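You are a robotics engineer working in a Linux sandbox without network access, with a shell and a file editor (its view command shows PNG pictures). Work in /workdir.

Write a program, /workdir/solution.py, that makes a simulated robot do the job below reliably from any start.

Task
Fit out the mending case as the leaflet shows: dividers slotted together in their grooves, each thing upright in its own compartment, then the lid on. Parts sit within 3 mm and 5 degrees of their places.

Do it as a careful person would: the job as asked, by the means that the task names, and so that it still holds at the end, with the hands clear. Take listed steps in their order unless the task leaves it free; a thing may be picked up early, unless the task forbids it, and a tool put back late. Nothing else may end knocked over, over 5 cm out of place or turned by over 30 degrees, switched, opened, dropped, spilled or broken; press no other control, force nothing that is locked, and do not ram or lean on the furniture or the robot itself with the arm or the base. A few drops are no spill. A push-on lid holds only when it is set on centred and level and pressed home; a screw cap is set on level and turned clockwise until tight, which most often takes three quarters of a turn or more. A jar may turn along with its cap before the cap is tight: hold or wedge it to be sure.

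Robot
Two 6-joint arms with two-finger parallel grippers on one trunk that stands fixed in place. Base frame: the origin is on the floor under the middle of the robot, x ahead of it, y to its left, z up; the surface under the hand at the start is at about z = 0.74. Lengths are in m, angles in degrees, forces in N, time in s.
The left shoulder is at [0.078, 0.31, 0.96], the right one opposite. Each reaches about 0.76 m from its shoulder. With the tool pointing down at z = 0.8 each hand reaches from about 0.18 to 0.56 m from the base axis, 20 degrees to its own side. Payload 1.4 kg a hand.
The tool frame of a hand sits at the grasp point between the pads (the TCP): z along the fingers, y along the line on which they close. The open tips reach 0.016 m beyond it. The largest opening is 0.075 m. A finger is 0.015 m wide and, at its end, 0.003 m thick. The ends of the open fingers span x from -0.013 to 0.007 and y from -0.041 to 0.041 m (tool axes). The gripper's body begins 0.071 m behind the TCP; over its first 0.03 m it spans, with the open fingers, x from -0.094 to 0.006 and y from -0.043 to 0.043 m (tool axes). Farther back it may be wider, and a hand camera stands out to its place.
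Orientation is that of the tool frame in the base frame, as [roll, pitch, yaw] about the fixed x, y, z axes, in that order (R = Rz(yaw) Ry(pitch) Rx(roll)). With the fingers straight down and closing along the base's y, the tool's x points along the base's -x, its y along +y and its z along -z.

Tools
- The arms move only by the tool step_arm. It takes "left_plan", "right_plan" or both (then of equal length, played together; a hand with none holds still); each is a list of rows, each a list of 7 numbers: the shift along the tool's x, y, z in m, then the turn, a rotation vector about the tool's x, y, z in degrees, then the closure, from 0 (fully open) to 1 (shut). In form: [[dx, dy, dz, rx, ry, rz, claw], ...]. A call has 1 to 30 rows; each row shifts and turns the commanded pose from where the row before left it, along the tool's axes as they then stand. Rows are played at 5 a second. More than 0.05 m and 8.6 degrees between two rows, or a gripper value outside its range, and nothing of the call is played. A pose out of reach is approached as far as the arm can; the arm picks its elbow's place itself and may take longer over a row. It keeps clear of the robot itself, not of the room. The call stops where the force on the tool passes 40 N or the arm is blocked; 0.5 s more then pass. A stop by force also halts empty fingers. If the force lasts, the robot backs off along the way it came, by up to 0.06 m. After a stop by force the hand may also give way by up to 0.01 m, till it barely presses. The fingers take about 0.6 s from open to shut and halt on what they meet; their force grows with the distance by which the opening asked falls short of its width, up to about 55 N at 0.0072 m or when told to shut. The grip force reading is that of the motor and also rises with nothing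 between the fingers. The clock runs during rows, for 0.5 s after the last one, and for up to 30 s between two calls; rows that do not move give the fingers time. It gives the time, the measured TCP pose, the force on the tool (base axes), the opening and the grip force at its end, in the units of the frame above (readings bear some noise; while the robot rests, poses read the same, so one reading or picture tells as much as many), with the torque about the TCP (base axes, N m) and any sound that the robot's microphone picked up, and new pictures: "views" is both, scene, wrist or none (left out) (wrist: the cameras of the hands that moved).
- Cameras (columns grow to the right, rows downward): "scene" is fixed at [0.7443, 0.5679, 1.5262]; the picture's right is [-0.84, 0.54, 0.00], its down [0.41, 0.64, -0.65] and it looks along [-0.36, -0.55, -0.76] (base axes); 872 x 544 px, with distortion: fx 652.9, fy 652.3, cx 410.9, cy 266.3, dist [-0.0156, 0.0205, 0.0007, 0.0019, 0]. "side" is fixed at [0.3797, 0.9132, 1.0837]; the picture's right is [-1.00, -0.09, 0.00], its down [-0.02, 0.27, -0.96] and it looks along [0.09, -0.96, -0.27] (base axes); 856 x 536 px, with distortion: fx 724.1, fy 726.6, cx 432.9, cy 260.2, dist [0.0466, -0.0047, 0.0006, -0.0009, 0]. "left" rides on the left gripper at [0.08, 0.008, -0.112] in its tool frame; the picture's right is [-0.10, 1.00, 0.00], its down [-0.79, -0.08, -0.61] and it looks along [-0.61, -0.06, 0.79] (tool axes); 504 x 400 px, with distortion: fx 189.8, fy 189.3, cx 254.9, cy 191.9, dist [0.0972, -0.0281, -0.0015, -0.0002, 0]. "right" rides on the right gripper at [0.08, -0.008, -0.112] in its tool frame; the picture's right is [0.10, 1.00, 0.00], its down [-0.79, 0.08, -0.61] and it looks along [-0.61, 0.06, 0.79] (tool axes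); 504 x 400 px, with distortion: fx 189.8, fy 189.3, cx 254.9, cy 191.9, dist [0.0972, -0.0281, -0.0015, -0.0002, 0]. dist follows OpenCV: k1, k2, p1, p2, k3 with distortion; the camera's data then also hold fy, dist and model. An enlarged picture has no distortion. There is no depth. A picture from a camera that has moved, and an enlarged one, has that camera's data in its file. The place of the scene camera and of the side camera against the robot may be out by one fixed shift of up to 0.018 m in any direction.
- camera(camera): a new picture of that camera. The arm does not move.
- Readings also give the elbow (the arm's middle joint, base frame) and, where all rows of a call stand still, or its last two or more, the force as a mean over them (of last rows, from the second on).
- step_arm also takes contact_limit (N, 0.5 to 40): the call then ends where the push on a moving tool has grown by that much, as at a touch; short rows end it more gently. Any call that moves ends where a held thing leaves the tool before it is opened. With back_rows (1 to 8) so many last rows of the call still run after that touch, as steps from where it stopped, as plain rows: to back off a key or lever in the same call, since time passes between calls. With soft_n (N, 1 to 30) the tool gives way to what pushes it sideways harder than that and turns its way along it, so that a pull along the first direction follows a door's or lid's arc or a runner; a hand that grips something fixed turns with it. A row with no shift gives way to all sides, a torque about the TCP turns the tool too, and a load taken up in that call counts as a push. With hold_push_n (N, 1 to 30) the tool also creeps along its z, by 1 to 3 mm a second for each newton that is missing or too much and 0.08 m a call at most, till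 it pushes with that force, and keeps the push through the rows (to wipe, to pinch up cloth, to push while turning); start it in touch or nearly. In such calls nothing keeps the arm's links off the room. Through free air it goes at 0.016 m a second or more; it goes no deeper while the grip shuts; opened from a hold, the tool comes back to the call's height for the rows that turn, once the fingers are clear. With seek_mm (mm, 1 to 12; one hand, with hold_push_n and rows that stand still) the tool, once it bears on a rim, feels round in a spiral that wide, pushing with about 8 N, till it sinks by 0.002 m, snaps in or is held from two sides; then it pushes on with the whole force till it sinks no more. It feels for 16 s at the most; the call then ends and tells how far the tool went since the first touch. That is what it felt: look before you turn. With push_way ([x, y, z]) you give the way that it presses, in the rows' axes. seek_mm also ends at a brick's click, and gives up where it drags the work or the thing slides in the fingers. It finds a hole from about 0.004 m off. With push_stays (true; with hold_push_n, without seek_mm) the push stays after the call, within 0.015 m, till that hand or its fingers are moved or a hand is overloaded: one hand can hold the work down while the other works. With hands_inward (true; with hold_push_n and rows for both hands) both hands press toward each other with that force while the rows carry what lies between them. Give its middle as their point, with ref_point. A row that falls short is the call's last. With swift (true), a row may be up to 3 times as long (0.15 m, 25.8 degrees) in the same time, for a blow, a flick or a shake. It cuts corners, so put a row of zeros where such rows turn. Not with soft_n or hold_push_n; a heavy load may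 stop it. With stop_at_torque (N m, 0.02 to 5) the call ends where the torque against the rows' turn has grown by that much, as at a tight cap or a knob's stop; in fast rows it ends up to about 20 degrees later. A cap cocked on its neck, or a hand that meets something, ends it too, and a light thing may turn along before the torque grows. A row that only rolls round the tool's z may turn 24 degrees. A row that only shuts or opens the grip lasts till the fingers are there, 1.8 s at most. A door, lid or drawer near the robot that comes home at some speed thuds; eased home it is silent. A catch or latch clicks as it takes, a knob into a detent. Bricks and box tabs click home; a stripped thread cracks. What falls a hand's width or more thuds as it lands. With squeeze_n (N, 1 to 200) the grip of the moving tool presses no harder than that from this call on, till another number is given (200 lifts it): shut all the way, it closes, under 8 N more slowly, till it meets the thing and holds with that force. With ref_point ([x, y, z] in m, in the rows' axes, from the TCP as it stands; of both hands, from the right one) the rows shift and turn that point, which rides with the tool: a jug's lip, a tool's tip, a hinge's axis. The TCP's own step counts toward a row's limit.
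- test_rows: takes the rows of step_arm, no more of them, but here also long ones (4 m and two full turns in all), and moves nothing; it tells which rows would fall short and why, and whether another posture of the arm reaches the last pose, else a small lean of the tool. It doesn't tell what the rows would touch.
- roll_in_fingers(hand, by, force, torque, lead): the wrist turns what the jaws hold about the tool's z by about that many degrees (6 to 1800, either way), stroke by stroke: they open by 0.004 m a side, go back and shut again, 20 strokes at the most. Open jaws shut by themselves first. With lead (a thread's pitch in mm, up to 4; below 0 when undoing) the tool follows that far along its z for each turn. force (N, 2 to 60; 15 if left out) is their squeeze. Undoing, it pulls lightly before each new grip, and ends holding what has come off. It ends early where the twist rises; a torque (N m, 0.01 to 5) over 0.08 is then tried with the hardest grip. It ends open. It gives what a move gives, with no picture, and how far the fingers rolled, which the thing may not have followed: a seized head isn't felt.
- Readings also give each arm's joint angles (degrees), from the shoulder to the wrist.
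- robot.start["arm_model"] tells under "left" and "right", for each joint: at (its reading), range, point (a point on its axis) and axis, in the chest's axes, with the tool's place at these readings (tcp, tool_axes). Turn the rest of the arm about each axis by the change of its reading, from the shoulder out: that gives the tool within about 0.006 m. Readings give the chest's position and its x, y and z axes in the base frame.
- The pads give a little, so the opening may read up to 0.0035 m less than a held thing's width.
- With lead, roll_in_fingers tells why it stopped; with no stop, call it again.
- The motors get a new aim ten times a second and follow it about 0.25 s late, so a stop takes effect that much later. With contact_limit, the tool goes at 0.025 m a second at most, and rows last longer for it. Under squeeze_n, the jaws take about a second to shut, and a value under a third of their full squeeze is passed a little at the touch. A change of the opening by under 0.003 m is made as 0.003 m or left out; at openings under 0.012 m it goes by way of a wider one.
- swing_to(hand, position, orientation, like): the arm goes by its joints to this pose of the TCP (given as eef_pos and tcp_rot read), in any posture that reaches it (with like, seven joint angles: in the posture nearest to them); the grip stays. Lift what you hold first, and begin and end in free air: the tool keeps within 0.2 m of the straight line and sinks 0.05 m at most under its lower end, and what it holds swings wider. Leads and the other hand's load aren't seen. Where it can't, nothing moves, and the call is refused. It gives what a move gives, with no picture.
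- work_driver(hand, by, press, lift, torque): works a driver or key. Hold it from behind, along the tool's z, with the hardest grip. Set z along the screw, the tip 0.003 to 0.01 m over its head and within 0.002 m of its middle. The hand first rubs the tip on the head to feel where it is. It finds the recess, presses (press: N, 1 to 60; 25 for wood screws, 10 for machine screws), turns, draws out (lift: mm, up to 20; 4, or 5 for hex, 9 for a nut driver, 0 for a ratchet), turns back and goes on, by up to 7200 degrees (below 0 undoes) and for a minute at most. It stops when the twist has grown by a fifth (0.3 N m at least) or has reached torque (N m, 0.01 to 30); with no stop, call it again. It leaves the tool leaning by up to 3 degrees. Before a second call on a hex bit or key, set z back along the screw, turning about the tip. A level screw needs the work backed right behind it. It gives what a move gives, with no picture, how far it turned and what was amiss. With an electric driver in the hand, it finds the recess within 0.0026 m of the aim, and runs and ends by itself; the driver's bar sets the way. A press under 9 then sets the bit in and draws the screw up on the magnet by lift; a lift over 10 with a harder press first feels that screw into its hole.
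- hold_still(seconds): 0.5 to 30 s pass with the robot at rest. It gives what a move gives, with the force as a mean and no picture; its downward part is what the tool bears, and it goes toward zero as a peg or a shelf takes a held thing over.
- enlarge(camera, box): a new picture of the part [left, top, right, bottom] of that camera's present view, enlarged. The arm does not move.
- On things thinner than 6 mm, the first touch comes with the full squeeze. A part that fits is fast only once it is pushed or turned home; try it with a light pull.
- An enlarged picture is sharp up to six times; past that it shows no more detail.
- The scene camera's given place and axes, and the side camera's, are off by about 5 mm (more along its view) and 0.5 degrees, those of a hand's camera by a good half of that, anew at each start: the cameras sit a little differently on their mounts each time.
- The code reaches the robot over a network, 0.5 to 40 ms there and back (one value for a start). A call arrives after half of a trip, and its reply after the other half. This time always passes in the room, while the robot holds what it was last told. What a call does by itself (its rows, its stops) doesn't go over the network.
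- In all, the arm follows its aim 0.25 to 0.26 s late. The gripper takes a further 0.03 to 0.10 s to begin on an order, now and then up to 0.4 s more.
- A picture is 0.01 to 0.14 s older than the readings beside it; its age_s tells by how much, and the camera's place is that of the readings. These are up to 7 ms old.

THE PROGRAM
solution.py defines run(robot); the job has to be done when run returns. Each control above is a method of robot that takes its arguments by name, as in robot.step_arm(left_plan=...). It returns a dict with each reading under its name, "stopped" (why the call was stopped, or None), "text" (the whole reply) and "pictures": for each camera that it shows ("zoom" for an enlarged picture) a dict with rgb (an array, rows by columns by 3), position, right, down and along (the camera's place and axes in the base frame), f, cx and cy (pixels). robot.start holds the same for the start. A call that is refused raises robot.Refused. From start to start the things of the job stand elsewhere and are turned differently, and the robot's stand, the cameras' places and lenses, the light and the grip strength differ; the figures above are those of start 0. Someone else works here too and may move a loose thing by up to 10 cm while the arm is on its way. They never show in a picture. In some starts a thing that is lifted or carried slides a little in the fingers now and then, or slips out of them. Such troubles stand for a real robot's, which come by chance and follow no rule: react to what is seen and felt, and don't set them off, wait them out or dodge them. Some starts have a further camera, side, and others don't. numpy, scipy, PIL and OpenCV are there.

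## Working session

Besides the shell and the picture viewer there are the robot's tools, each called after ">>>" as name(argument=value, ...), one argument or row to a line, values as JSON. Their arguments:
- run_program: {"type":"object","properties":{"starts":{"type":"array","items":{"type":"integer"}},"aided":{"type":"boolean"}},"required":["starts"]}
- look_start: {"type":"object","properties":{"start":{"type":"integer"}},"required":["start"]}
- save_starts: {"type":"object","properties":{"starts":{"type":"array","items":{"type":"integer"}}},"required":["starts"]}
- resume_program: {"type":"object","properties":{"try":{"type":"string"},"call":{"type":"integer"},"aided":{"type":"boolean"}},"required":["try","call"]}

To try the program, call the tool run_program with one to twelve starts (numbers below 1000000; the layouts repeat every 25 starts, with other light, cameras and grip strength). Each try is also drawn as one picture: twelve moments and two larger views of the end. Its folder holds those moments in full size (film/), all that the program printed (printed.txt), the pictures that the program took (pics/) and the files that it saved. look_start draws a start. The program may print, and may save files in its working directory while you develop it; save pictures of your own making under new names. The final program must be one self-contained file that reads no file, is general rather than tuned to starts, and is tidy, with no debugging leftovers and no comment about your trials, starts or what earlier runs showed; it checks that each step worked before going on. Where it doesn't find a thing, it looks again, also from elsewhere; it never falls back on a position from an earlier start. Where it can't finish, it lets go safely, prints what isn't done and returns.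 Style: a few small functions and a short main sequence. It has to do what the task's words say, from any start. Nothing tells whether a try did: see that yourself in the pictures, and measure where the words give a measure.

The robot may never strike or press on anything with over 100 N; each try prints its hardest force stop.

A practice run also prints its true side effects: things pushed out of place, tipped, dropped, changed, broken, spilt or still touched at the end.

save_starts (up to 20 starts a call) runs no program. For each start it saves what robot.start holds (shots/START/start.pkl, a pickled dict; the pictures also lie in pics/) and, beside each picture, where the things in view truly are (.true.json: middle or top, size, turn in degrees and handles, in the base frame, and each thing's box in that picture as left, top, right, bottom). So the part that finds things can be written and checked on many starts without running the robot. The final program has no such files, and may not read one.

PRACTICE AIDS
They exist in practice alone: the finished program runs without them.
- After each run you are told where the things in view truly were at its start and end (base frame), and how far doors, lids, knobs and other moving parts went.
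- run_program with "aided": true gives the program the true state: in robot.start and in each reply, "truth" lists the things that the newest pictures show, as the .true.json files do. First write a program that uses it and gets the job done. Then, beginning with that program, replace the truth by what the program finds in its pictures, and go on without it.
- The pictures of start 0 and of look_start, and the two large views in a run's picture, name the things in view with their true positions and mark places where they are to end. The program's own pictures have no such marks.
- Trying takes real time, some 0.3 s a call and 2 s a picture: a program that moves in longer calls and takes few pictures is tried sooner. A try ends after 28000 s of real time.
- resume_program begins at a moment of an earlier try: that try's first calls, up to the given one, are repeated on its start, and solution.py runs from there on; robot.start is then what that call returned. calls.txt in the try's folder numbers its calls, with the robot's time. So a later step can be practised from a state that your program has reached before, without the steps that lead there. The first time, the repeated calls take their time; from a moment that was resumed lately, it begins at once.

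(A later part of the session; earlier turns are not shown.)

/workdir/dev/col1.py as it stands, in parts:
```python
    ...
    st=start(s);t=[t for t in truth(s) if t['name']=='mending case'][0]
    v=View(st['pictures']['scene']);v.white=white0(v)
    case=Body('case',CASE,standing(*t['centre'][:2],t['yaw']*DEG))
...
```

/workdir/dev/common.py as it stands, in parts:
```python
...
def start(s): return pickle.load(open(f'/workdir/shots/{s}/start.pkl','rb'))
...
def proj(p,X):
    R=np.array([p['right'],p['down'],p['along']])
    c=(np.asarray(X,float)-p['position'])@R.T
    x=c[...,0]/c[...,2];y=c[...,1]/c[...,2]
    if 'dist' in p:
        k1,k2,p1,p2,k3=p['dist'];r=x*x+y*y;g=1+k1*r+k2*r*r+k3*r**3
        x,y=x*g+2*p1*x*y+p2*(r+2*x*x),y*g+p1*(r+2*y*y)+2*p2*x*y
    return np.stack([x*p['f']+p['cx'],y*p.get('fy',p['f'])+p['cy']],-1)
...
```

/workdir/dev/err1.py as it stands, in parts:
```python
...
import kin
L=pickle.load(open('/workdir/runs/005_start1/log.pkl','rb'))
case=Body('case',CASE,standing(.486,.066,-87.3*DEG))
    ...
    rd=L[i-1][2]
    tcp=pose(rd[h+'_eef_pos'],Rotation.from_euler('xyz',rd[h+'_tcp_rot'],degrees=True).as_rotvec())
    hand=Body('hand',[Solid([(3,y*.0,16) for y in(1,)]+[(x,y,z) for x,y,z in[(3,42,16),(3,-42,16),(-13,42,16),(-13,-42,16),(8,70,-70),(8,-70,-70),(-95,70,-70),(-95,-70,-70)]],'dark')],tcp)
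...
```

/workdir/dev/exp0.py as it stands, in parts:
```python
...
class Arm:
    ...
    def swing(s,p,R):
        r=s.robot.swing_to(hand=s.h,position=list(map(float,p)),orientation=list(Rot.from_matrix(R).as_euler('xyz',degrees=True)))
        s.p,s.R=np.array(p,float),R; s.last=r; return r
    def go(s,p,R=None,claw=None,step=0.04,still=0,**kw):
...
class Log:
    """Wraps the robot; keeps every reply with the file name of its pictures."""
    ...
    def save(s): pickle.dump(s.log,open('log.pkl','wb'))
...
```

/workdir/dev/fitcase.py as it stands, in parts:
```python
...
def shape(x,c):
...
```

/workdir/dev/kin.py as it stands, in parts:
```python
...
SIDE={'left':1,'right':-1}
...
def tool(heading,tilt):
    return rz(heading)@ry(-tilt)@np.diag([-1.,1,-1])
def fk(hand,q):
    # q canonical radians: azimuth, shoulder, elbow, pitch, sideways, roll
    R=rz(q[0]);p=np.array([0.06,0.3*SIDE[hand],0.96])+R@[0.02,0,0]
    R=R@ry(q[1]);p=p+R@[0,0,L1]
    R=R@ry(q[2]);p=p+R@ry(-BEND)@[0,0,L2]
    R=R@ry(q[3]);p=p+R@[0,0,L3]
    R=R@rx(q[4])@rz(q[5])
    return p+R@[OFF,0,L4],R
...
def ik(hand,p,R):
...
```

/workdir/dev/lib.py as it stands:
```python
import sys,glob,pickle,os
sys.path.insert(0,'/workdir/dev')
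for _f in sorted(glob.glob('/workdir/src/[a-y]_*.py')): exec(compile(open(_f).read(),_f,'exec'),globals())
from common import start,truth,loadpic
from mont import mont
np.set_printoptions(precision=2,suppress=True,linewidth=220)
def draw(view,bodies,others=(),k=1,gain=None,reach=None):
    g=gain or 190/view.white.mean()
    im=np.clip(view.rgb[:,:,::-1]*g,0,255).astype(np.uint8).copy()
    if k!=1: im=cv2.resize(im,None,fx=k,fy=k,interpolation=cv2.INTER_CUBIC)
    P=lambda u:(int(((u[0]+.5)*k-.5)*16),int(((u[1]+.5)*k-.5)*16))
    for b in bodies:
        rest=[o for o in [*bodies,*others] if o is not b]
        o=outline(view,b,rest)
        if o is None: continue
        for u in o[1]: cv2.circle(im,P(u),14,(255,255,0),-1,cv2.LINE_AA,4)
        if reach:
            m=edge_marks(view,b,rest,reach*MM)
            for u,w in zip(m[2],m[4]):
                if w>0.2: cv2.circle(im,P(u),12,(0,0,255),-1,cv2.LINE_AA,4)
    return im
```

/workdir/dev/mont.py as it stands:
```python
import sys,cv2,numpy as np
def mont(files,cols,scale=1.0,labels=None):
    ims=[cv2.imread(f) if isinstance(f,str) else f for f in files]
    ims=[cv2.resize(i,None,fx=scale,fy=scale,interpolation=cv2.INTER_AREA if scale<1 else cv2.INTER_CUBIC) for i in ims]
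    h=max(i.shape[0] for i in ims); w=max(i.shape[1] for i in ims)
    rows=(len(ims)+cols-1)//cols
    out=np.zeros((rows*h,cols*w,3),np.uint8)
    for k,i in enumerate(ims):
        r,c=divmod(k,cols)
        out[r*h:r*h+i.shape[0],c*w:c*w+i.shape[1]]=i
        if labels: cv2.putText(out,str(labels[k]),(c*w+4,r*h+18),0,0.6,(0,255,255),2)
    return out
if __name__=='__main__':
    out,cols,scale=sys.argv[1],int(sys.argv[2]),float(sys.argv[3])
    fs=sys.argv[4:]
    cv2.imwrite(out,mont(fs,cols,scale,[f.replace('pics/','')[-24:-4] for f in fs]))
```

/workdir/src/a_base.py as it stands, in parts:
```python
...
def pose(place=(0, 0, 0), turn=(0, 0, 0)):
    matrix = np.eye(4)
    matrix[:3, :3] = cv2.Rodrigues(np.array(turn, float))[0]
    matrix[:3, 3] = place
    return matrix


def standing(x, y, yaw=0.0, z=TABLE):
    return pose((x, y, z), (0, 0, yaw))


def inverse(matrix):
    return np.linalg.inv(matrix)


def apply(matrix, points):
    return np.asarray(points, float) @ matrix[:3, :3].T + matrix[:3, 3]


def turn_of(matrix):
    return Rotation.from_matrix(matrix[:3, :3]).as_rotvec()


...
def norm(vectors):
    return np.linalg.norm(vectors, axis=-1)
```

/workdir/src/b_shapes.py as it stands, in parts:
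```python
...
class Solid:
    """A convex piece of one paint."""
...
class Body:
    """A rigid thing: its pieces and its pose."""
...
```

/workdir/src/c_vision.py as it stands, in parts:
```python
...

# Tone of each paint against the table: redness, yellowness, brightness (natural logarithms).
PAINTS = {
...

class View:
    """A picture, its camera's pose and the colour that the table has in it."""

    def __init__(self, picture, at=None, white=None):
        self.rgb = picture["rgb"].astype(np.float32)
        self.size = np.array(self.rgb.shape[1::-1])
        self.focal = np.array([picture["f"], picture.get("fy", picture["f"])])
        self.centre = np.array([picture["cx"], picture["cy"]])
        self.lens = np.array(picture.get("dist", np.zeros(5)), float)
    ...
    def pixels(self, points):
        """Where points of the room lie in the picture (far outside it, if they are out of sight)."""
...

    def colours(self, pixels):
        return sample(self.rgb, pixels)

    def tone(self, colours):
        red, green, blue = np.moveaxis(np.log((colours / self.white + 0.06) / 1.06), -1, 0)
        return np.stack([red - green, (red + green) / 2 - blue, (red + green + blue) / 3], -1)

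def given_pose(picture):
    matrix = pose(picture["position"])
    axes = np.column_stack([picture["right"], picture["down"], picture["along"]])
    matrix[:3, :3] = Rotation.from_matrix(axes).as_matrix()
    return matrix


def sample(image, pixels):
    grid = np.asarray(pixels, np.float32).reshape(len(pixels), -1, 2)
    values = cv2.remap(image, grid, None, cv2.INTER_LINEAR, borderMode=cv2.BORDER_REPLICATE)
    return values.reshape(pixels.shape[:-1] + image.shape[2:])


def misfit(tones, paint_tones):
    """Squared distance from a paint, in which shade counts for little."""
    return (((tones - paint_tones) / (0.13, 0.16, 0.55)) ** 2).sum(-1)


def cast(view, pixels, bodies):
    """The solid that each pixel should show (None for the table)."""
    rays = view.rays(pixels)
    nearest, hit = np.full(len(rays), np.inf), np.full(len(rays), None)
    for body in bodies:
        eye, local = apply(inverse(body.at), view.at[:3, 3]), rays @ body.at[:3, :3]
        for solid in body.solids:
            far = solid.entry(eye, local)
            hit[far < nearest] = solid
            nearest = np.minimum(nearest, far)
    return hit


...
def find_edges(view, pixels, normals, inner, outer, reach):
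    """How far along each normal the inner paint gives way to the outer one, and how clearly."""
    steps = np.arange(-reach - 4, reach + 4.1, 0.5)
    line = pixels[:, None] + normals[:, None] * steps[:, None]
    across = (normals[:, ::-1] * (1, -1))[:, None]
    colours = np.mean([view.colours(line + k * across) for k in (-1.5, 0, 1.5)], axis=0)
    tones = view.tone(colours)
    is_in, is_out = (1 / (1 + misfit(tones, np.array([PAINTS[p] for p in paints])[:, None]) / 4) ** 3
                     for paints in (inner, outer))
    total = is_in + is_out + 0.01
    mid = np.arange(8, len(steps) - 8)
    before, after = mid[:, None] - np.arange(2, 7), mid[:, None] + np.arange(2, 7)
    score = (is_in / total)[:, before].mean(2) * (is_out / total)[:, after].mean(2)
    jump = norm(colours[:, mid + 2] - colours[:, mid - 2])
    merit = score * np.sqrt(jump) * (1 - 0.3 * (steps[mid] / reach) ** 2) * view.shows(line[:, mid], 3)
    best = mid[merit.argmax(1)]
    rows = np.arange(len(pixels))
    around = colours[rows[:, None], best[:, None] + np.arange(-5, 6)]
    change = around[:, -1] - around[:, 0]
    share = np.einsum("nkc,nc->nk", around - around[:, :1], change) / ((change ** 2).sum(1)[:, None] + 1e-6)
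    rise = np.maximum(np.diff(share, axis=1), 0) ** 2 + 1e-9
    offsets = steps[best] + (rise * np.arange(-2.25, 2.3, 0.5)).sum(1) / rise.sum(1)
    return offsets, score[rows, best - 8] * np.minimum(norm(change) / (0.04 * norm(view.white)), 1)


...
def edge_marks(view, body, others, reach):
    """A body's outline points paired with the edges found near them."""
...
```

```bash
cd /workdir; python3 - <<'E'
s=open('src/c_vision.py').read()
a=s.index('# Tone of each paint');b=s.index('class View')
s=s[:a]+'''# Each paint from shade to light, as red, green and blue in percent of the table's.
PAINTS = {
    "table": [(45, 45, 45), (80, 80, 80), (120, 120, 120)],
    "case": [(9, 5, 2), (49, 32, 24), (100, 78, 68)],
    "felt": [(8, 14, 10), (34, 46, 38), (56, 68, 60)],
    "dark": [(3, 3, 3), (20, 20, 20), (40, 40, 40)],
}


'''+s[b:]
a=s.index('    def colours(');b=s.index('def given_pose')
s=s[:a]+'''    def colours(self, pixels):
        return sample(self.rgb, pixels) * (100 / self.white).astype(np.float32)


'''+s[b:]
a=s.index('def misfit');b=s.index('def cast')
s=s[:a]+'''def likeness(colours, paint):
    """1 for a colour that the paint can have, falling towards 0 for others."""
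    shades = np.array(PAINTS[paint], np.float32)
    gap = np.inf
    for dark, step in zip(shades, np.diff(shades, axis=0)):
        share = np.clip((colours - dark) @ step / (step @ step), 0, 1)
        gap = np.minimum(gap, ((colours - dark - share[..., None] * step) ** 2).sum(-1))
    return 1 / (1 + gap / (5 + 0.02 * colours.sum(-1)) ** 2) ** 3


'''+s[b:]
a=s.index('    tones = view.tone');b=s.index('    total = is_in')
s=s[:a]+'''    is_in, is_out = np.zeros((2, *colours.shape[:2]))
    for like, paints in ((is_in, inner), (is_out, outer)):
        for paint in set(paints):
            like[paints == paint] = likeness(colours[paints == paint], paint)
'''+s[b:]
s=s.replace("np.minimum(norm(change) / (0.04 * norm(view.white)), 1)","np.minimum(norm(change) / 7, 1)")
s=s.replace("is_in + is_out + 0.01","is_in + is_out + 0.03")
open('src/c_vision.py','w').write(s)
E
python3 dev/err1.py 2>/dev/null | cut -c1-130 | awk '{print $1,$5,$6}' | tr '\n' ' '
cat > dev/err2.py <<'E'
from lib import *
import kin
D=pickle.load(open('/workdir/dev/err1.pkl','rb'))
def FK(h,q):
    p,R=kin.fk(h,q);T=np.eye(4);T[:3,:3]=R;T[:3,3]=p;return T
for h in('left','right'):
    d=[x for x in D if x[0]==h and x[5]>0.8]
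    Q=[kin.ik(h,x[2][:3,3],x[2][:3,:3])[0] for x in d]
    cam0=d[0][4]
    def res(z):
        case=standing(.486+z[0]*MM,.066+z[1]*MM,(-87.3+z[2])*DEG)
        out=[]
        for x,q in zip(d,Q):
            pred=FK(h,q+z[3:9]*DEG)@pose(z[9:12]*MM,z[12:15]*DEG)
            meas=case@x[3]@inverse(x[4])
            e=inverse(pred)@meas
            out.append(np.r_[e[:3,3]/MM,turn_of(e)/DEG*3])
        return np.r_[np.ravel(out),z[:3]/1,z[3:9]/5,z[9:12]/4,z[12:15]/0.5]
    z=least_squares(res,np.zeros(15),loss='soft_l1').x
    print(h,z)
    for x,q,e in zip(d,Q,res(z)[:-15].reshape(-1,6)): print('%.2f'%x[5],q/DEG,e[:3],e[3:]/3)
E
python3 dev/err2.py
```

```text
left 0.89 base left 0.97 base left 0.96 base left 0.88 base left 0.91 base left 0.88 base left 0.95 base left 0.97 base left 0.95 base left 0.78 base left 0.97 base left 0.96 base left 0.97 base left 0.79 base left 0.94 base left 0.88 base left 0.96 base left 0.99 base left 0.91 base left ] 0.70 left 0.76 base left 0.93 base right 103.] 0.91 right 0.90 base right 0.77 base right 102.] 0.85 right 0.98 base right 0.82 base right 105.] 0.98 right 0.94 base right 0.93 base right 0.99 base right 0.92 base right 105.] 0.91 right 101.] 0.89 right 0.94 base right 0.91 base right 0.91 base right 0.93 base right 0.92 base right 104.] 0.95 right 0.94 base right 103.] 0.91 right 0.95 base left [ 0.12 -0.09  0.2  -0.39 -0.43  0.89 -1.01 -0.04  1.62  4.24 -1.83 -3.16 -0.22  0.2   0.04]
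0.89 [-31.56  54.32  57.3   40.76   4.84   8.97] [ 0.74 -0.48 -0.9 ] [-1.36 -0.2  -0.03]
0.97 [-33.87  52.5   55.74  48.92  -2.79  -7.07] [ 0.14  2.51 -0.63] [ 0.42 -0.09  0.08]
0.96 [-36.7   62.07  36.92  73.27   8.39  48.02] [ 1.06 -0.04  1.04] [-0.31  0.14 -0.25]
0.88 [-41.99  47.95  62.9   72.11  -7.78  72.57] [ 0.17 -0.1   0.98] [ 0.06 -0.43 -0.23]
0.91 [-25.38  51.36  53.17  56.85  15.09  37.91] [-0.18  0.11  0.31] [ 0.3   0.14 -0.1 ]
0.88 [-34.84  51.7   58.78  52.13  13.35  36.4 ] [-1.53 -2.13  1.21] [-1.12  0.79 -0.11]
0.95 [-24.68  57.65  36.05  73.52 -20.49 -57.52] [ 0.32 -4.94 -0.76] [-1.42  0.28  0.19]
0.97 [-20.44  45.71  56.6   70.6  -15.71 -64.69] [-0.05 -3.87 -2.45] [-0.97  0.08 -0.02]
0.95 [-28.81  56.28  50.82  63.65 -20.82 -65.87] [-0.5   1.5   0.12] [ 0.61 -0.31 -0.05]
0.97 [-26.    56.24  49.81  69.42  -8.24 -61.67] [0.87 0.15 0.47] [ 0.47 -0.51  0.04]
0.96 [-40.41  43.87  71.77  63.86   5.68  82.97] [-0.23  0.69  0.4 ] [ 0.02  0.15 -0.23]
0.97 [-28.52  46.52  62.85  41.94  -3.67  -6.68] [ 0.09  3.98 -3.26] [1.69 0.24 0.25]
0.94 [-26.68  49.36  64.66  37.85 -10.61 -19.01] [-0.63  2.1   1.  ] [1.08 0.42 0.25]
0.88 [-37.71  46.09  65.33  59.85  12.5   56.46] [ 1.57  1.09 -0.81] [ 0.15 -0.36 -0.08]
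0.96 [-36.43  58.05  45.2   66.77  10.16  45.08] [-1.12 -1.42  0.99] [-0.18  0.23  0.09]
0.99 [-26.52  49.83  56.87  58.88 -25.2  -59.22] [-0.16 -4.14 -1.19] [-1.37  0.18  0.11]
0.91 [-31.08  56.3   52.4   53.24 -22.29 -48.94] [-0.3   0.93  0.7 ] [ 0.24 -0.15 -0.05]
0.93 [-24.53  39.45  80.18  35.47   3.99   8.31] [ 0.13 -1.2  -0.52] [-0.25 -0.72  0.16]
right [-0.42 -0.33 -0.18 -0.54  0.48 -0.28  0.02 -2.13 -3.57  1.17 -1.01 -6.91  0.06  0.09 -0.02]
0.91 [39.53 68.99 27.73 79.98 15.36 78.46] [-2.44 -2.03  1.62] [-0.67  0.37  0.24]
0.90 [38.94 64.03 32.14 63.03 16.64 35.8 ] [ 1.08  0.66 -0.15] [-0.06 -0.25 -0.17]
0.85 [38.98 53.04 45.96 61.56 16.52 38.02] [ 0.51 -0.16 -0.25] [-0.19 -0.38 -0.13]
0.98 [45.6  56.66 43.38 50.51  6.02 10.  ] [-0.28 -0.28  0.68] [ 0.24  0.09 -0.08]
0.82 [37.93 56.11 53.11 47.48  9.03 20.24] [-0.51  0.48 -0.88] [ 0.26  0.15 -0.18]
0.98 [44.3  53.92 50.03 46.5  -5.48 -9.56] [ 0.2   0.06 -0.02] [ 0.33 -0.13 -0.09]
0.94 [41.77 56.43 52.92 42.55 -2.42 -4.52] [-0.24  1.36 -0.15] [ 0.21 -0.03 -0.19]
0.93 [ 41.98  61.67  32.96  59.42  -5.56 -11.87] [-1.1   0.68  0.8 ] [0.56 0.27 0.11]
0.99 [ 42.47  63.38  36.77  73.34 -22.95 -74.17] [ 0.92  1.41 -0.61] [ 0.35 -0.32  0.05]
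0.92 [ 39.57  59.38  45.33  53.26 -19.5  -39.15] [-0.01 -0.27  0.04] [-0.77 -0.15  0.17]
0.91 [36.85 66.25 35.01 62.57 24.04 54.93] [-0.85  2.67 -2.82] [1.95 1.33 0.34]
0.89 [42.36 56.3  45.97 68.21 27.52 69.5 ] [ 0.39 -1.33  0.02] [-0.37  0.07  0.12]
0.94 [38.47 55.94 40.55 58.2  11.1  22.34] [ 0.81  0.67 -0.54] [-0.38 -0.42 -0.23]
0.91 [ 40.24  57.52  41.11  55.7  -10.79 -21.47] [ 0.69 -3.32 -0.4 ] [-0.74 -0.15  0.27]
0.91 [ 38.16  64.34  29.25  62.26 -13.56 -27.8 ] [-1.74 -0.58  0.93] [-0.56  0.18  0.24]
0.93 [ 40.45  56.46  51.53  45.14  -9.87 -18.69] [ 0.35 -2.31 -0.14] [-0.75  0.17  0.26]
0.92 [39.84 62.58 32.1  64.82 14.81 34.8 ] [ 0.31  1.79 -0.47] [ 0.17 -0.13 -0.21]
0.95 [42.64 56.43 42.82 52.54  7.44 13.57] [-0.05 -0.34  0.3 ] [ 0.16 -0.05 -0.11]
0.94 [43.63 58.87 47.15 44.61  3.86  6.64] [-0.46 -0.83  0.41] [ 0.17  0.23 -0.09]
0.91 [39.42 58.44 46.29 47.71  5.16  9.58] [ 0.38  0.24 -0.15] [-0.02 -0.19 -0.18]
0.95 [ 44.39  55.36  55.64  43.2   -5.84 -11.7 ] [ 0.08 -0.17  0.69] [0.18 0.18 0.01]
```

```bash
cd /workdir; cat > dev/err3.py <<'E'
from lib import *
import kin
L=pickle.load(open('/workdir/runs/005_start1/log.pkl','rb'))
def FK(h,q):
    p,R=kin.fk(h,q);T=np.eye(4);T[:3,:3]=R;T[:3,3]=p;return T
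HAND=[Solid([(x,y,z) for x,y,z in[(3,42,18),(3,-42,18),(-13,42,18),(-13,-42,18),(8,70,-70),(8,-70,-70),(-95,70,-70),(-95,-70,-70)]],'dark')]
for h,z0 in(('left',[0.12,-0.09,0.2,-0.39,-0.43,0.89,-1.01,-0.04,1.62,4.24,-1.83,-3.16,-0.22,0.2,0.04]),('right',[-0.42,-0.33,-0.18,-0.54,0.48,-0.28,0.02,-2.13,-3.57,1.17,-1.01,-6.91,0.06,0.09,-0.02])):
    S=[]
    for i,(n,kw,r) in enumerate(L):
        if n!='camera' or kw['camera']!=h: continue
        pic=r['pictures'][h];v=View(pic)
        top=v.rgb[:200].reshape(-1,3);g=top.mean(1)+1;sat=(top.max(1)-top.min(1))/g
        m=(sat<0.2)&(g>np.percentile(g,60));v.white=np.median(top[m],0)
        rd=L[i-1][2]
        tcp=pose(rd[h+'_eef_pos'],Rotation.from_euler('xyz',rd[h+'_tcp_rot'],degrees=True).as_rotvec())
        S.append([v,v.at.copy(),tcp])
    cam0=np.mean([inverse(t)@c for v,c,t in S],0);cam0[:3,:3]=Rotation.from_matrix(cam0[:3,:3]).as_matrix()
    print(cam0[:3,3]*1000,turn_of(cam0)/DEG, np.std([(inverse(t)@c)[:3,3]*1000 for v,c,t in S],0))
    Q=[kin.ik(h,(c@inverse(cam0))[:3,3],(c@inverse(cam0))[:3,:3])[0] for v,c,t in S]
    z=np.array(z0)
    def model(z,q): return FK(h,q+z[3:9]*DEG)@pose(z[9:12]*MM,z[12:15]*DEG)
    def casep(z): return standing(.486+z[0]*MM,.066+z[1]*MM,(-87.3+z[2])*DEG)
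    for reach in(6,4,3):
        M=[]
        for (v,_,_),q in zip(S,Q):
            T=model(z,q);v.at=T@cam0
            M.append(edge_marks(v,Body('c',CASE,casep(z)),[Body('h',HAND,T)],reach*MM))
        def res(z,split=False):
            out=[]
            for (v,pts,seen,nn,w,_),q in zip(M,Q):
                v.at=model(z,q)@cam0
                out.append((((v.pixels(apply(casep(z),pts))-seen)*nn).sum(1))[w>0.3])
            if split: return out
            return np.r_[np.concatenate(out),z[:3]/1,z[3:9]/5,z[9:12]/4,z[12:15]/0.5]
        z=least_squares(res,z,loss='cauchy',f_scale=0.5).x
    print(h,z)
    for (v,pts,seen,nn,w,_),q,e in zip(M,Q,res(z,True)):
        # residual rigid motion explained by small joint errors
        def r2(d):
            v.at=model(z,q+d*DEG)@cam0
            return np.r_[(((v.pixels(apply(casep(z),pts))-seen)*nn).sum(1))[w>0.3],d/0.2]
        d=least_squares(r2,np.zeros(6),loss='cauchy',f_scale=0.5).x
        print(q/DEG,len(e),'%.2f %.2f'%(np.median(e),np.median(np.abs(e))),'-> %.2f'%np.median(np.abs(r2(d))),d)
E
python3 dev/err3.py
```

```text
[  80.12    7.89 -111.27] [-28.47 -31.37  91.78] [0.15 0.23 0.15]
left [ 0.16 -0.07 -0.1  -0.24  0.26 -0.09 -0.49  0.08  2.04  4.4  -1.73 -4.92  0.38  0.09  0.03]
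[-31.55  54.29  57.39  40.72   4.87   9.  ] 81 0.04 0.60 -> 0.25 [ 0.04  0.06  0.   -0.13 -0.04  0.06]
[-33.87  52.51  55.69  48.94  -2.77  -7.04] 94 0.26 0.76 -> 0.23 [ 0.   -0.04  0.03  0.04 -0.22  0.03]
[-36.7   62.18  36.7   73.38   8.37  47.97] 91 -0.73 0.74 -> 0.20 [ 0.06  0.12  0.   -0.11 -0.04 -0.1 ]
[-42.01  47.98  62.82  72.15  -7.79  72.57] 92 -0.33 0.40 -> 0.18 [ 0.05  0.07  0.01 -0.11  0.18 -0.02]
[-25.35  51.35  53.26  56.76  15.07  37.99] 88 0.01 0.56 -> 0.13 [-0.08  0.07  0.   -0.05  0.   -0.19]
[-34.81  51.73  58.7   52.2   13.38  36.43] 88 -0.31 0.56 -> 0.28 [-0.06  0.03  0.02 -0.02  0.01 -0.01]
[-24.69  57.72  35.88  73.62 -20.5  -57.52] 64 -0.31 0.36 -> 0.17 [-0.07  0.01 -0.01 -0.02  0.02 -0.01]
[-20.45  45.72  56.52  70.6  -15.68 -64.7 ] 71 -0.03 0.23 -> 0.16 [-0.04 -0.02 -0.01 -0.   -0.   -0.02]
[-28.8   56.43  50.57  63.72 -20.85 -65.87] 110 0.13 0.47 -> 0.25 [ 0.05 -0.01  0.04  0.02 -0.09 -0.16]
[-29.5   45.28  61.65  51.45  10.01  24.09] 79 0.10 0.53 -> 0.28 [ 0.01  0.17  0.01 -0.3  -0.01  0.03]
[-26.02  56.38  49.52  69.58  -8.27 -61.71] 114 -0.49 0.52 -> 0.25 [-0.06  0.08  0.04 -0.08 -0.03 -0.03]
[-40.4   43.87  71.77  63.85   5.64  82.99] 89 0.07 0.22 -> 0.13 [-0.02  0.   -0.01 -0.02 -0.   -0.15]
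[-28.53  46.54  62.8   41.98  -3.66  -6.71] 73 0.12 0.55 -> 0.20 [-0.15 -0.06  0.01  0.03  0.01  0.08]
[-40.65  60.07  42.52  71.55   5.35  43.73] 88 -0.23 0.40 -> 0.23 [ 0.02  0.05  0.01 -0.05 -0.01  0.04]
[-26.67  49.33  64.74  37.79 -10.64 -18.99] 86 -0.32 0.33 -> 0.21 [-0.05  0.03 -0.   -0.01  0.    0.06]
[-37.68  46.15  65.23  59.94  12.52  56.56] 84 -0.11 0.35 -> 0.22 [ 0.04 -0.04  0.02  0.03 -0.04 -0.02]
[-36.43  58.09  45.12  66.81  10.15  45.08] 91 0.50 1.09 -> 0.22 [-0.19  0.03  0.02 -0.   -0.   -0.02]
[-26.52  49.88  56.85  58.88 -25.22 -59.28] 77 0.17 0.23 -> 0.19 [-0.05 -0.07  0.    0.04 -0.   -0.  ]
[-31.1   56.34  52.29  53.31 -22.31 -48.99] 101 0.00 0.34 -> 0.29 [ 0.03  0.05 -0.01 -0.06 -0.06 -0.02]
[-35.05  56.12  52.28  70.68   0.53  43.98] 72 -0.04 0.39 -> 0.23 [ 0.05  0.02 -0.01 -0.04  0.04 -0.01]
[-38.68  47.91  54.57  68.16  13.49  53.59] 64 -0.35 0.54 -> 0.24 [ 0.03  0.03 -0.   -0.03 -0.05  0.04]
[-24.55  39.44  80.21  35.4    4.     8.34] 117 0.09 0.50 -> 0.31 [-0.44 -0.04 -0.01 -0.05 -0.66 -0.22]
[  80.97   -7.6  -110.55] [-30.57 -27.74  81.1 ] [0.23 0.31 0.14]
right [ -1.51  -0.18   0.75  -0.45   0.75   0.28  -0.55  -2.1   -4.23  -1.34  -0.66 -11.73  -0.36  -0.02  -0.  ]
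[39.53 68.43 28.86 79.38 15.33 78.45] 110 -0.17 0.48 -> 0.28 [-0.06  0.05  0.06  0.01  0.07  0.12]
[38.89 63.9  32.37 62.9  16.55 35.72] 94 -0.22 0.52 -> 0.35 [ 0.1   0.08 -0.   -0.08  0.01 -0.12]
[ 39.13  65.72  33.77  55.81  -4.99 -10.83] 112 -0.25 0.52 -> 0.39 [-0.08  0.08 -0.01 -0.09 -0.03 -0.07]
[38.94 52.84 46.38 61.28 16.49 37.98] 90 -0.11 0.43 -> 0.27 [ 0.04  0.02 -0.01 -0.08  0.03 -0.24]
[45.6  56.59 43.52 50.45  6.01  9.97] 94 -0.27 0.49 -> 0.29 [-0.02  0.03  0.03  0.01  0.06 -0.12]
[37.93 56.05 53.17 47.46  9.05 20.25] 129 0.30 0.53 -> 0.38 [ 0.02 -0.01 -0.04 -0.04  0.02 -0.28]
[44.3  53.92 50.03 46.52 -5.48 -9.55] 89 -0.07 0.45 -> 0.32 [ 0.01 -0.02  0.02  0.02  0.11 -0.04]
[41.79 56.37 53.09 42.43 -2.41 -4.47] 121 0.17 0.57 -> 0.37 [ 0.2   0.01 -0.01 -0.04  0.2  -0.05]
[ 41.99  61.62  33.05  59.38  -5.58 -11.86] 88 -0.07 0.46 -> 0.36 [-0.04  0.01  0.02  0.01  0.07 -0.01]
[ 42.58  63.13  37.27  73.05 -22.84 -74.03] 98 -0.03 0.26 -> 0.27 [-0.05 -0.02  0.03  0.07  0.01 -0.03]
[ 39.63  59.46  45.17  53.29 -19.45 -39.08] 104 0.43 1.26 -> 0.24 [ 0.03  0.04  0.03  0.01 -0.3  -0.05]
[36.84 65.96 35.61 62.22 24.04 54.91] 96 0.06 0.39 -> 0.35 [ 0.02 -0.02  0.01  0.02 -0.01  0.12]
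[42.37 56.05 46.45 67.94 27.54 69.53] 112 -0.09 0.56 -> 0.29 [ 0.05 -0.02  0.04  0.03  0.01  0.05]
[38.45 55.84 40.74 58.06 11.12 22.31] 86 0.26 0.76 -> 0.25 [ 0.19 -0.01 -0.03 -0.07  0.01 -0.17]
[ 40.27  57.56  40.97  55.77 -10.7  -21.42] 91 -0.14 0.61 -> 0.38 [-0.06  0.06 -0.01 -0.1  -0.01  0.  ]
[ 38.23  64.16  29.62  62.02 -13.52 -27.78] 94 0.27 0.77 -> 0.29 [ 0.13  0.04 -0.01 -0.09 -0.06  0.02]
[ 40.44  56.41  51.6   45.09  -9.88 -18.73] 110 -0.39 0.52 -> 0.40 [-0.04  0.09 -0.01 -0.09 -0.04 -0.02]
[39.83 62.5  32.28 64.76 14.82 34.83] 95 0.07 0.60 -> 0.31 [ 0.15  0.02 -0.01 -0.05  0.03 -0.16]
[42.65 56.32 43.05 52.39  7.48 13.53] 98 -0.04 0.49 -> 0.28 [-0.01  0.03  0.01 -0.01  0.06 -0.15]
[43.63 58.83 47.22 44.6   3.85  6.68] 115 0.07 0.82 -> 0.31 [-0.06  0.04 -0.   -0.03  0.02 -0.19]
[39.44 58.37 46.41 47.64  5.13  9.62] 110 -0.07 0.43 -> 0.28 [ 0.08  0.04 -0.01 -0.08  0.04 -0.15]
[ 44.43  55.33  55.72  43.17  -5.79 -11.63] 108 -0.29 0.41 -> 0.28 [ 0.01  0.01  0.06  0.03  0.2  -0.03]
```

```bash
cd /workdir; cat > solution.py <<'E'
import sys,os
sys.path.insert(0,'/workdir/dev')
from exp0 import *
from common import proj
def zoom(robot,cam,P,half):
    pic=robot.start['pictures'][cam]
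    uv=proj(pic,P); d=np.linalg.norm(np.array(P)-pic['position']); r=half*pic['f']/d
    H,W=pic['rgb'].shape[:2]
    b=[max(0,uv[0]-r*1.6),max(0,uv[1]-r),min(W,uv[0]+r*1.6),min(H,uv[1]+r)]
    if b[2]-b[0]<20 or b[3]-b[1]<20: return
    robot.enlarge(camera=cam,box=[int(v) for v in b])
def run(robot):
    t0=time.time();print(t0)
    robot=Log(robot)
    A={h:Arm(robot,h) for h in SIDE}
    T=robot.start['truth']
    C=np.array(T[0]['centre'])
    for h in SIDE: A[h].swing([0.1,0.6*SIDE[h],1.15],tool(1.2*SIDE[h],0))
    for cam in('side','scene'):
        for y in(-0.15,-0.02,0.11,0.24,0.36): zoom(robot,cam,[C[0]-0.17,y,0.76],0.07)
        zoom(robot,cam,C+[0,0.3,0.02],0.11)
        zoom(robot,cam,np.mean([t['centre'] for t in T if 'divider' in t['name']],0),0.08)
    a=A['left']
    for hd,claw in((0,0.0),(-np.pi/2,0.6),(np.pi/2,0)):
        P=np.array([0.38,0.3,0.87])
        a.swing(P,tool(hd,0));a.go(a.p,claw=claw,still=3)
        zoom(robot,'side',P+[0,0,0.07],0.11);zoom(robot,'side',P+[0,0,0.02],0.05)
        robot.enlarge(camera='left',box=[170,140,340,260])
    robot.save();print(time.time())
E
```

```text
(no output)
```

>>> run_program(
  starts=[0,12,20],
  aided=true,
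)

```text
start 0: the program crashed; ended at 0 s after 1 calls; force stops 0; side effects: none; picture: runs/008_start0/film.png
truly, at the start (base frame, m): mending case middle [0.512, 0.07, 0.754], turned -91.0 degrees; long divider middle [0.53, -0.133, 0.757], turned 162.0 degrees; long divider middle [0.507, -0.2, 0.757], turned 162.0 degrees; short divider middle [0.541, -0.1, 0.757], turned 162.0 degrees; short divider middle [0.518, -0.166, 0.757], turned 162.0 degrees; short divider middle [0.496, -0.233, 0.757], turned 162.0 degrees; grey darning wool middle [0.65, 0.055, 0.761], turned -8.0 degrees; brown darning wool middle [0.271, 0.381, 0.761], turned -58.0 degrees; blue darning wool middle [0.323, -0.127, 0.761], turned -7.0 degrees; black darning wool middle [0.644, 0.172, 0.761], turned -137.0 degrees; red button tube middle [0.406, 0.357, 0.762], turned 26.0 degrees; white button tube middle [0.355, 0.288, 0.762], turned -164.0 degrees; green button tube middle [0.31, 0.13, 0.762], turned 34.0 degrees; purple needle case middle [0.372, 0.112, 0.763], turned 162.0 degrees; orange pin pot middle [0.377, 0.172, 0.758], turned 10.0 degrees; yellow beeswax block middle [0.317, -0.004, 0.757], turned 121.0 degrees
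truly, at the end (base frame, m): mending case middle [0.512, 0.07, 0.754], turned -91.0 degrees; long divider middle [0.53, -0.133, 0.757], turned 162.0 degrees; long divider middle [0.507, -0.2, 0.757], turned 162.0 degrees; short divider middle [0.541, -0.1, 0.757], turned 162.0 degrees; short divider middle [0.518, -0.166, 0.757], turned 162.0 degrees; short divider middle [0.496, -0.233, 0.757], turned 162.0 degrees; grey darning wool middle [0.65, 0.055, 0.761], turned -8.0 degrees; brown darning wool middle [0.271, 0.381, 0.761], turned -58.0 degrees; blue darning wool middle [0.323, -0.127, 0.761], turned -7.0 degrees; black darning wool middle [0.644, 0.172, 0.761], turned -137.0 degrees; red button tube middle [0.406, 0.357, 0.762], turned 26.0 degrees; white button tube middle [0.355, 0.288, 0.762], turned -164.0 degrees; green button tube middle [0.31, 0.13, 0.762], turned 34.0 degrees; purple needle case middle [0.372, 0.112, 0.763], turned 162.0 degrees; orange pin pot middle [0.377, 0.172, 0.758], turned 10.0 degrees; yellow beeswax block middle [0.317, -0.004, 0.757], turned 121.0 degrees
1798120953.6573455
Traceback (most recent call last):
  File "solution.py", line 18, in run
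    for h in SIDE: A[h].swing([0.1,0.6*SIDE[h],1.15],tool(1.2*SIDE[h],0))
                   ~~~~~~~~~~^^^^^^^^^^^^^^^^^^^^^^^^^^^^^^^^^^^^^^^^^^^^
  File "/workdir/dev/exp0.py", line 11, in swing
    r=s.robot.swing_to(hand=s.h,position=list(map(float,p)),orientation=list(Rot.from_matrix(R).as_euler('xyz',degrees=True)))
  File "/workdir/dev/exp0.py", line 36, in f
    r=getattr(s._r,name)(**kw); s._add(name,kw,r); return r
Refused: it found no way there; nothing moved

start 12: the program crashed; ended at 0 s after 1 calls; force stops 0; side effects: none; picture: runs/008_start12/film.png
truly, at the start (base frame, m): mending case middle [0.56, 0.13, 0.754], turned -92.0 degrees; long divider middle [0.564, -0.104, 0.757], turned -177.0 degrees; long divider middle [0.568, -0.174, 0.757], turned -177.0 degrees; short divider middle [0.562, -0.07, 0.757], turned -177.0 degrees; short divider middle [0.566, -0.139, 0.757], turned -177.0 degrees; short divider middle [0.57, -0.209, 0.757], turned -177.0 degrees; grey darning wool middle [0.407, 0.282, 0.761], turned 107.0 degrees; brown darning wool middle [0.307, 0.313, 0.761], turned 11.0 degrees; blue darning wool middle [0.353, 0.08, 0.761], turned 163.0 degrees; black darning wool middle [0.292, 0.112, 0.761], turned -159.0 degrees; red button tube middle [0.442, 0.004, 0.762], turned -103.0 degrees; white button tube middle [0.342, 0.245, 0.762], turned 119.0 degrees; green button tube middle [0.433, 0.089, 0.762], turned 15.0 degrees; purple needle case middle [0.393, -0.035, 0.763], turned -27.0 degrees; orange pin pot middle [0.322, -0.011, 0.758], turned 70.0 degrees; yellow beeswax block middle [0.345, 0.446, 0.757], turned -81.0 degrees
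truly, at the end (base frame, m): mending case middle [0.56, 0.13, 0.754], turned -92.0 degrees; long divider middle [0.564, -0.104, 0.757], turned -177.0 degrees; long divider middle [0.568, -0.174, 0.757], turned -177.0 degrees; short divider middle [0.562, -0.07, 0.757], turned -177.0 degrees; short divider middle [0.566, -0.139, 0.757], turned -177.0 degrees; short divider middle [0.57, -0.209, 0.757], turned -177.0 degrees; grey darning wool middle [0.407, 0.282, 0.761], turned 107.0 degrees; brown darning wool middle [0.307, 0.313, 0.761], turned 11.0 degrees; blue darning wool middle [0.353, 0.08, 0.761], turned 163.0 degrees; black darning wool middle [0.292, 0.112, 0.761], turned -159.0 degrees; red button tube middle [0.442, 0.004, 0.762], turned -103.0 degrees; white button tube middle [0.342, 0.245, 0.762], turned 119.0 degrees; green button tube middle [0.433, 0.089, 0.762], turned 15.0 degrees; purple needle case middle [0.393, -0.035, 0.763], turned -27.0 degrees; orange pin pot middle [0.322, -0.011, 0.758], turned 70.0 degrees; yellow beeswax block middle [0.345, 0.446, 0.757], turned -81.0 degrees
1798120951.191107
Traceback (most recent call last):
  File "solution.py", line 18, in run
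    for h in SIDE: A[h].swing([0.1,0.6*SIDE[h],1.15],tool(1.2*SIDE[h],0))
                   ~~~~~~~~~~^^^^^^^^^^^^^^^^^^^^^^^^^^^^^^^^^^^^^^^^^^^^
  File "/workdir/dev/exp0.py", line 11, in swing
    r=s.robot.swing_to(hand=s.h,position=list(map(float,p)),orientation=list(Rot.from_matrix(R).as_euler('xyz',degrees=True)))
  File "/workdir/dev/exp0.py", line 36, in f
    r=getattr(s._r,name)(**kw); s._add(name,kw,r); return r
Refused: it found no way there; nothing moved

start 20: the program crashed; ended at 0 s after 1 calls; force stops 0; side effects: none; picture: runs/008_start20/film.png
truly, at the start (base frame, m): mending case middle [0.505, 0.084, 0.754], turned -93.0 degrees; long divider middle [0.495, -0.112, 0.757], turned -180.0 degrees; long divider middle [0.495, -0.182, 0.757], turned -180.0 degrees; short divider middle [0.495, -0.077, 0.757], turned -180.0 degrees; short divider middle [0.495, -0.147, 0.757], turned -180.0 degrees; short divider middle [0.495, -0.217, 0.757], turned -180.0 degrees; grey darning wool middle [0.4, 0.315, 0.761], turned -103.0 degrees; brown darning wool middle [0.38, 0.024, 0.761], turned 44.0 degrees; blue darning wool middle [0.455, -0.278, 0.761], turned -116.0 degrees; black darning wool middle [0.321, -0.218, 0.761], turned 10.0 degrees; red button tube middle [0.387, 0.204, 0.762], turned -162.0 degrees; white button tube middle [0.268, 0.35, 0.762], turned -155.0 degrees; green button tube middle [0.259, -0.111, 0.762], turned -66.0 degrees; purple needle case middle [0.32, -0.058, 0.763], turned -109.0 degrees; orange pin pot middle [0.379, 0.383, 0.758], turned 48.0 degrees; yellow beeswax block middle [0.321, 0.251, 0.757], turned 131.0 degrees
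truly, at the end (base frame, m): mending case middle [0.505, 0.084, 0.754], turned -93.0 degrees; long divider middle [0.495, -0.112, 0.757], turned -180.0 degrees; long divider middle [0.495, -0.182, 0.757], turned -180.0 degrees; short divider middle [0.495, -0.077, 0.757], turned -180.0 degrees; short divider middle [0.495, -0.147, 0.757], turned -180.0 degrees; short divider middle [0.495, -0.217, 0.757], turned -180.0 degrees; grey darning wool middle [0.4, 0.315, 0.761], turned -103.0 degrees; brown darning wool middle [0.38, 0.024, 0.761], turned 44.0 degrees; blue darning wool middle [0.455, -0.278, 0.761], turned -116.0 degrees; black darning wool middle [0.321, -0.218, 0.761], turned 10.0 degrees; red button tube middle [0.387, 0.204, 0.762], turned -162.0 degrees; white button tube middle [0.268, 0.35, 0.762], turned -155.0 degrees; green button tube middle [0.259, -0.111, 0.762], turned -66.0 degrees; purple needle case middle [0.32, -0.058, 0.763], turned -109.0 degrees; orange pin pot middle [0.379, 0.383, 0.758], turned 48.0 degrees; yellow beeswax block middle [0.321, 0.251, 0.757], turned 131.0 degrees
1798120948.796602
Traceback (most recent call last):
  File "solution.py", line 18, in run
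    for h in SIDE: A[h].swing([0.1,0.6*SIDE[h],1.15],tool(1.2*SIDE[h],0))
                   ~~~~~~~~~~^^^^^^^^^^^^^^^^^^^^^^^^^^^^^^^^^^^^^^^^^^^^
  File "/workdir/dev/exp0.py", line 11, in swing
    r=s.robot.swing_to(hand=s.h,position=list(map(float,p)),orientation=list(Rot.from_matrix(R).as_euler('xyz',degrees=True)))
  File "/workdir/dev/exp0.py", line 36, in f
    r=getattr(s._r,name)(**kw); s._add(name,kw,r); return r
Refused: it found no way there; nothing moved
```

```bash
cd /workdir; ls runs; for d in runs/008* runs/009* runs/010*; do cat $d/printed.txt; done; python3 dev/mont.py view/a.png 3 0.7 $(ls runs/008*/pics/*zoom.png | head -7)  $(ls runs/008*/pics/*zoom.png | tail -9| sed -n '1,2p;4,5p;8p')
```

```text
003_start1
004_start1
005_start1
006_start18
007_start18
008_start0
008_start12
008_start20
1798120953.6573455
Traceback (most recent call last):
  File "solution.py", line 18, in run
    for h in SIDE: A[h].swing([0.1,0.6*SIDE[h],1.15],tool(1.2*SIDE[h],0))
                   ~~~~~~~~~~^^^^^^^^^^^^^^^^^^^^^^^^^^^^^^^^^^^^^^^^^^^^
  File "/workdir/dev/exp0.py", line 11, in swing
    r=s.robot.swing_to(hand=s.h,position=list(map(float,p)),orientation=list(Rot.from_matrix(R).as_euler('xyz',degrees=True)))
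  File "/workdir/dev/exp0.py", line 36, in f
    r=getattr(s._r,name)(**kw); s._add(name,kw,r); return r
Refused: it found no way there; nothing moved
1798120951.191107
Traceback (most recent call last):
  File "solution.py", line 18, in run
    for h in SIDE: A[h].swing([0.1,0.6*SIDE[h],1.15],tool(1.2*SIDE[h],0))
                   ~~~~~~~~~~^^^^^^^^^^^^^^^^^^^^^^^^^^^^^^^^^^^^^^^^^^^^
  File "/workdir/dev/exp0.py", line 11, in swing
    r=s.robot.swing_to(hand=s.h,position=list(map(float,p)),orientation=list(Rot.from_matrix(R).as_euler('xyz',degrees=True)))
  File "/workdir/dev/exp0.py", line 36, in f
    r=getattr(s._r,name)(**kw); s._add(name,kw,r); return r
Refused: it found no way there; nothing moved
1798120948.796602
Traceback (most recent call last):
  File "solution.py", line 18, in run
    for h in SIDE: A[h].swing([0.1,0.6*SIDE[h],1.15],tool(1.2*SIDE[h],0))
                   ~~~~~~~~~~^^^^^^^^^^^^^^^^^^^^^^^^^^^^^^^^^^^^^^^^^^^^
  File "/workdir/dev/exp0.py", line 11, in swing
    r=s.robot.swing_to(hand=s.h,position=list(map(float,p)),orientation=list(Rot.from_matrix(R).as_euler('xyz',degrees=True)))
  File "/workdir/dev/exp0.py", line 36, in f
    r=getattr(s._r,name)(**kw); s._add(name,kw,r); return r
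Refused: it found no way there; nothing movedcat: 'runs/009*/printed.txt': No such file or directory
cat: 'runs/010*/printed.txt': No such file or directory
ls: cannot access 'runs/008*/pics/*zoom.png': No such file or directory
ls: cannot access 'runs/008*/pics/*zoom.png': No such file or directory
Traceback (most recent call last):
  File "/workdir/dev/mont.py", line 16, in <module>
    cv2.imwrite(out,mont(fs,cols,scale,[f.replace('pics/','')[-24:-4] for f in fs]))
                    ~~~~^^^^^^^^^^^^^^^^^^^^^^^^^^^^^^^^^^^^^^^^^^^^^^^^^^^^^^^^^^^
  File "/workdir/dev/mont.py", line 5, in mont
    h=max(i.shape[0] for i in ims); w=max(i.shape[1] for i in ims)
ValueError: max() iterable argument is empty
```

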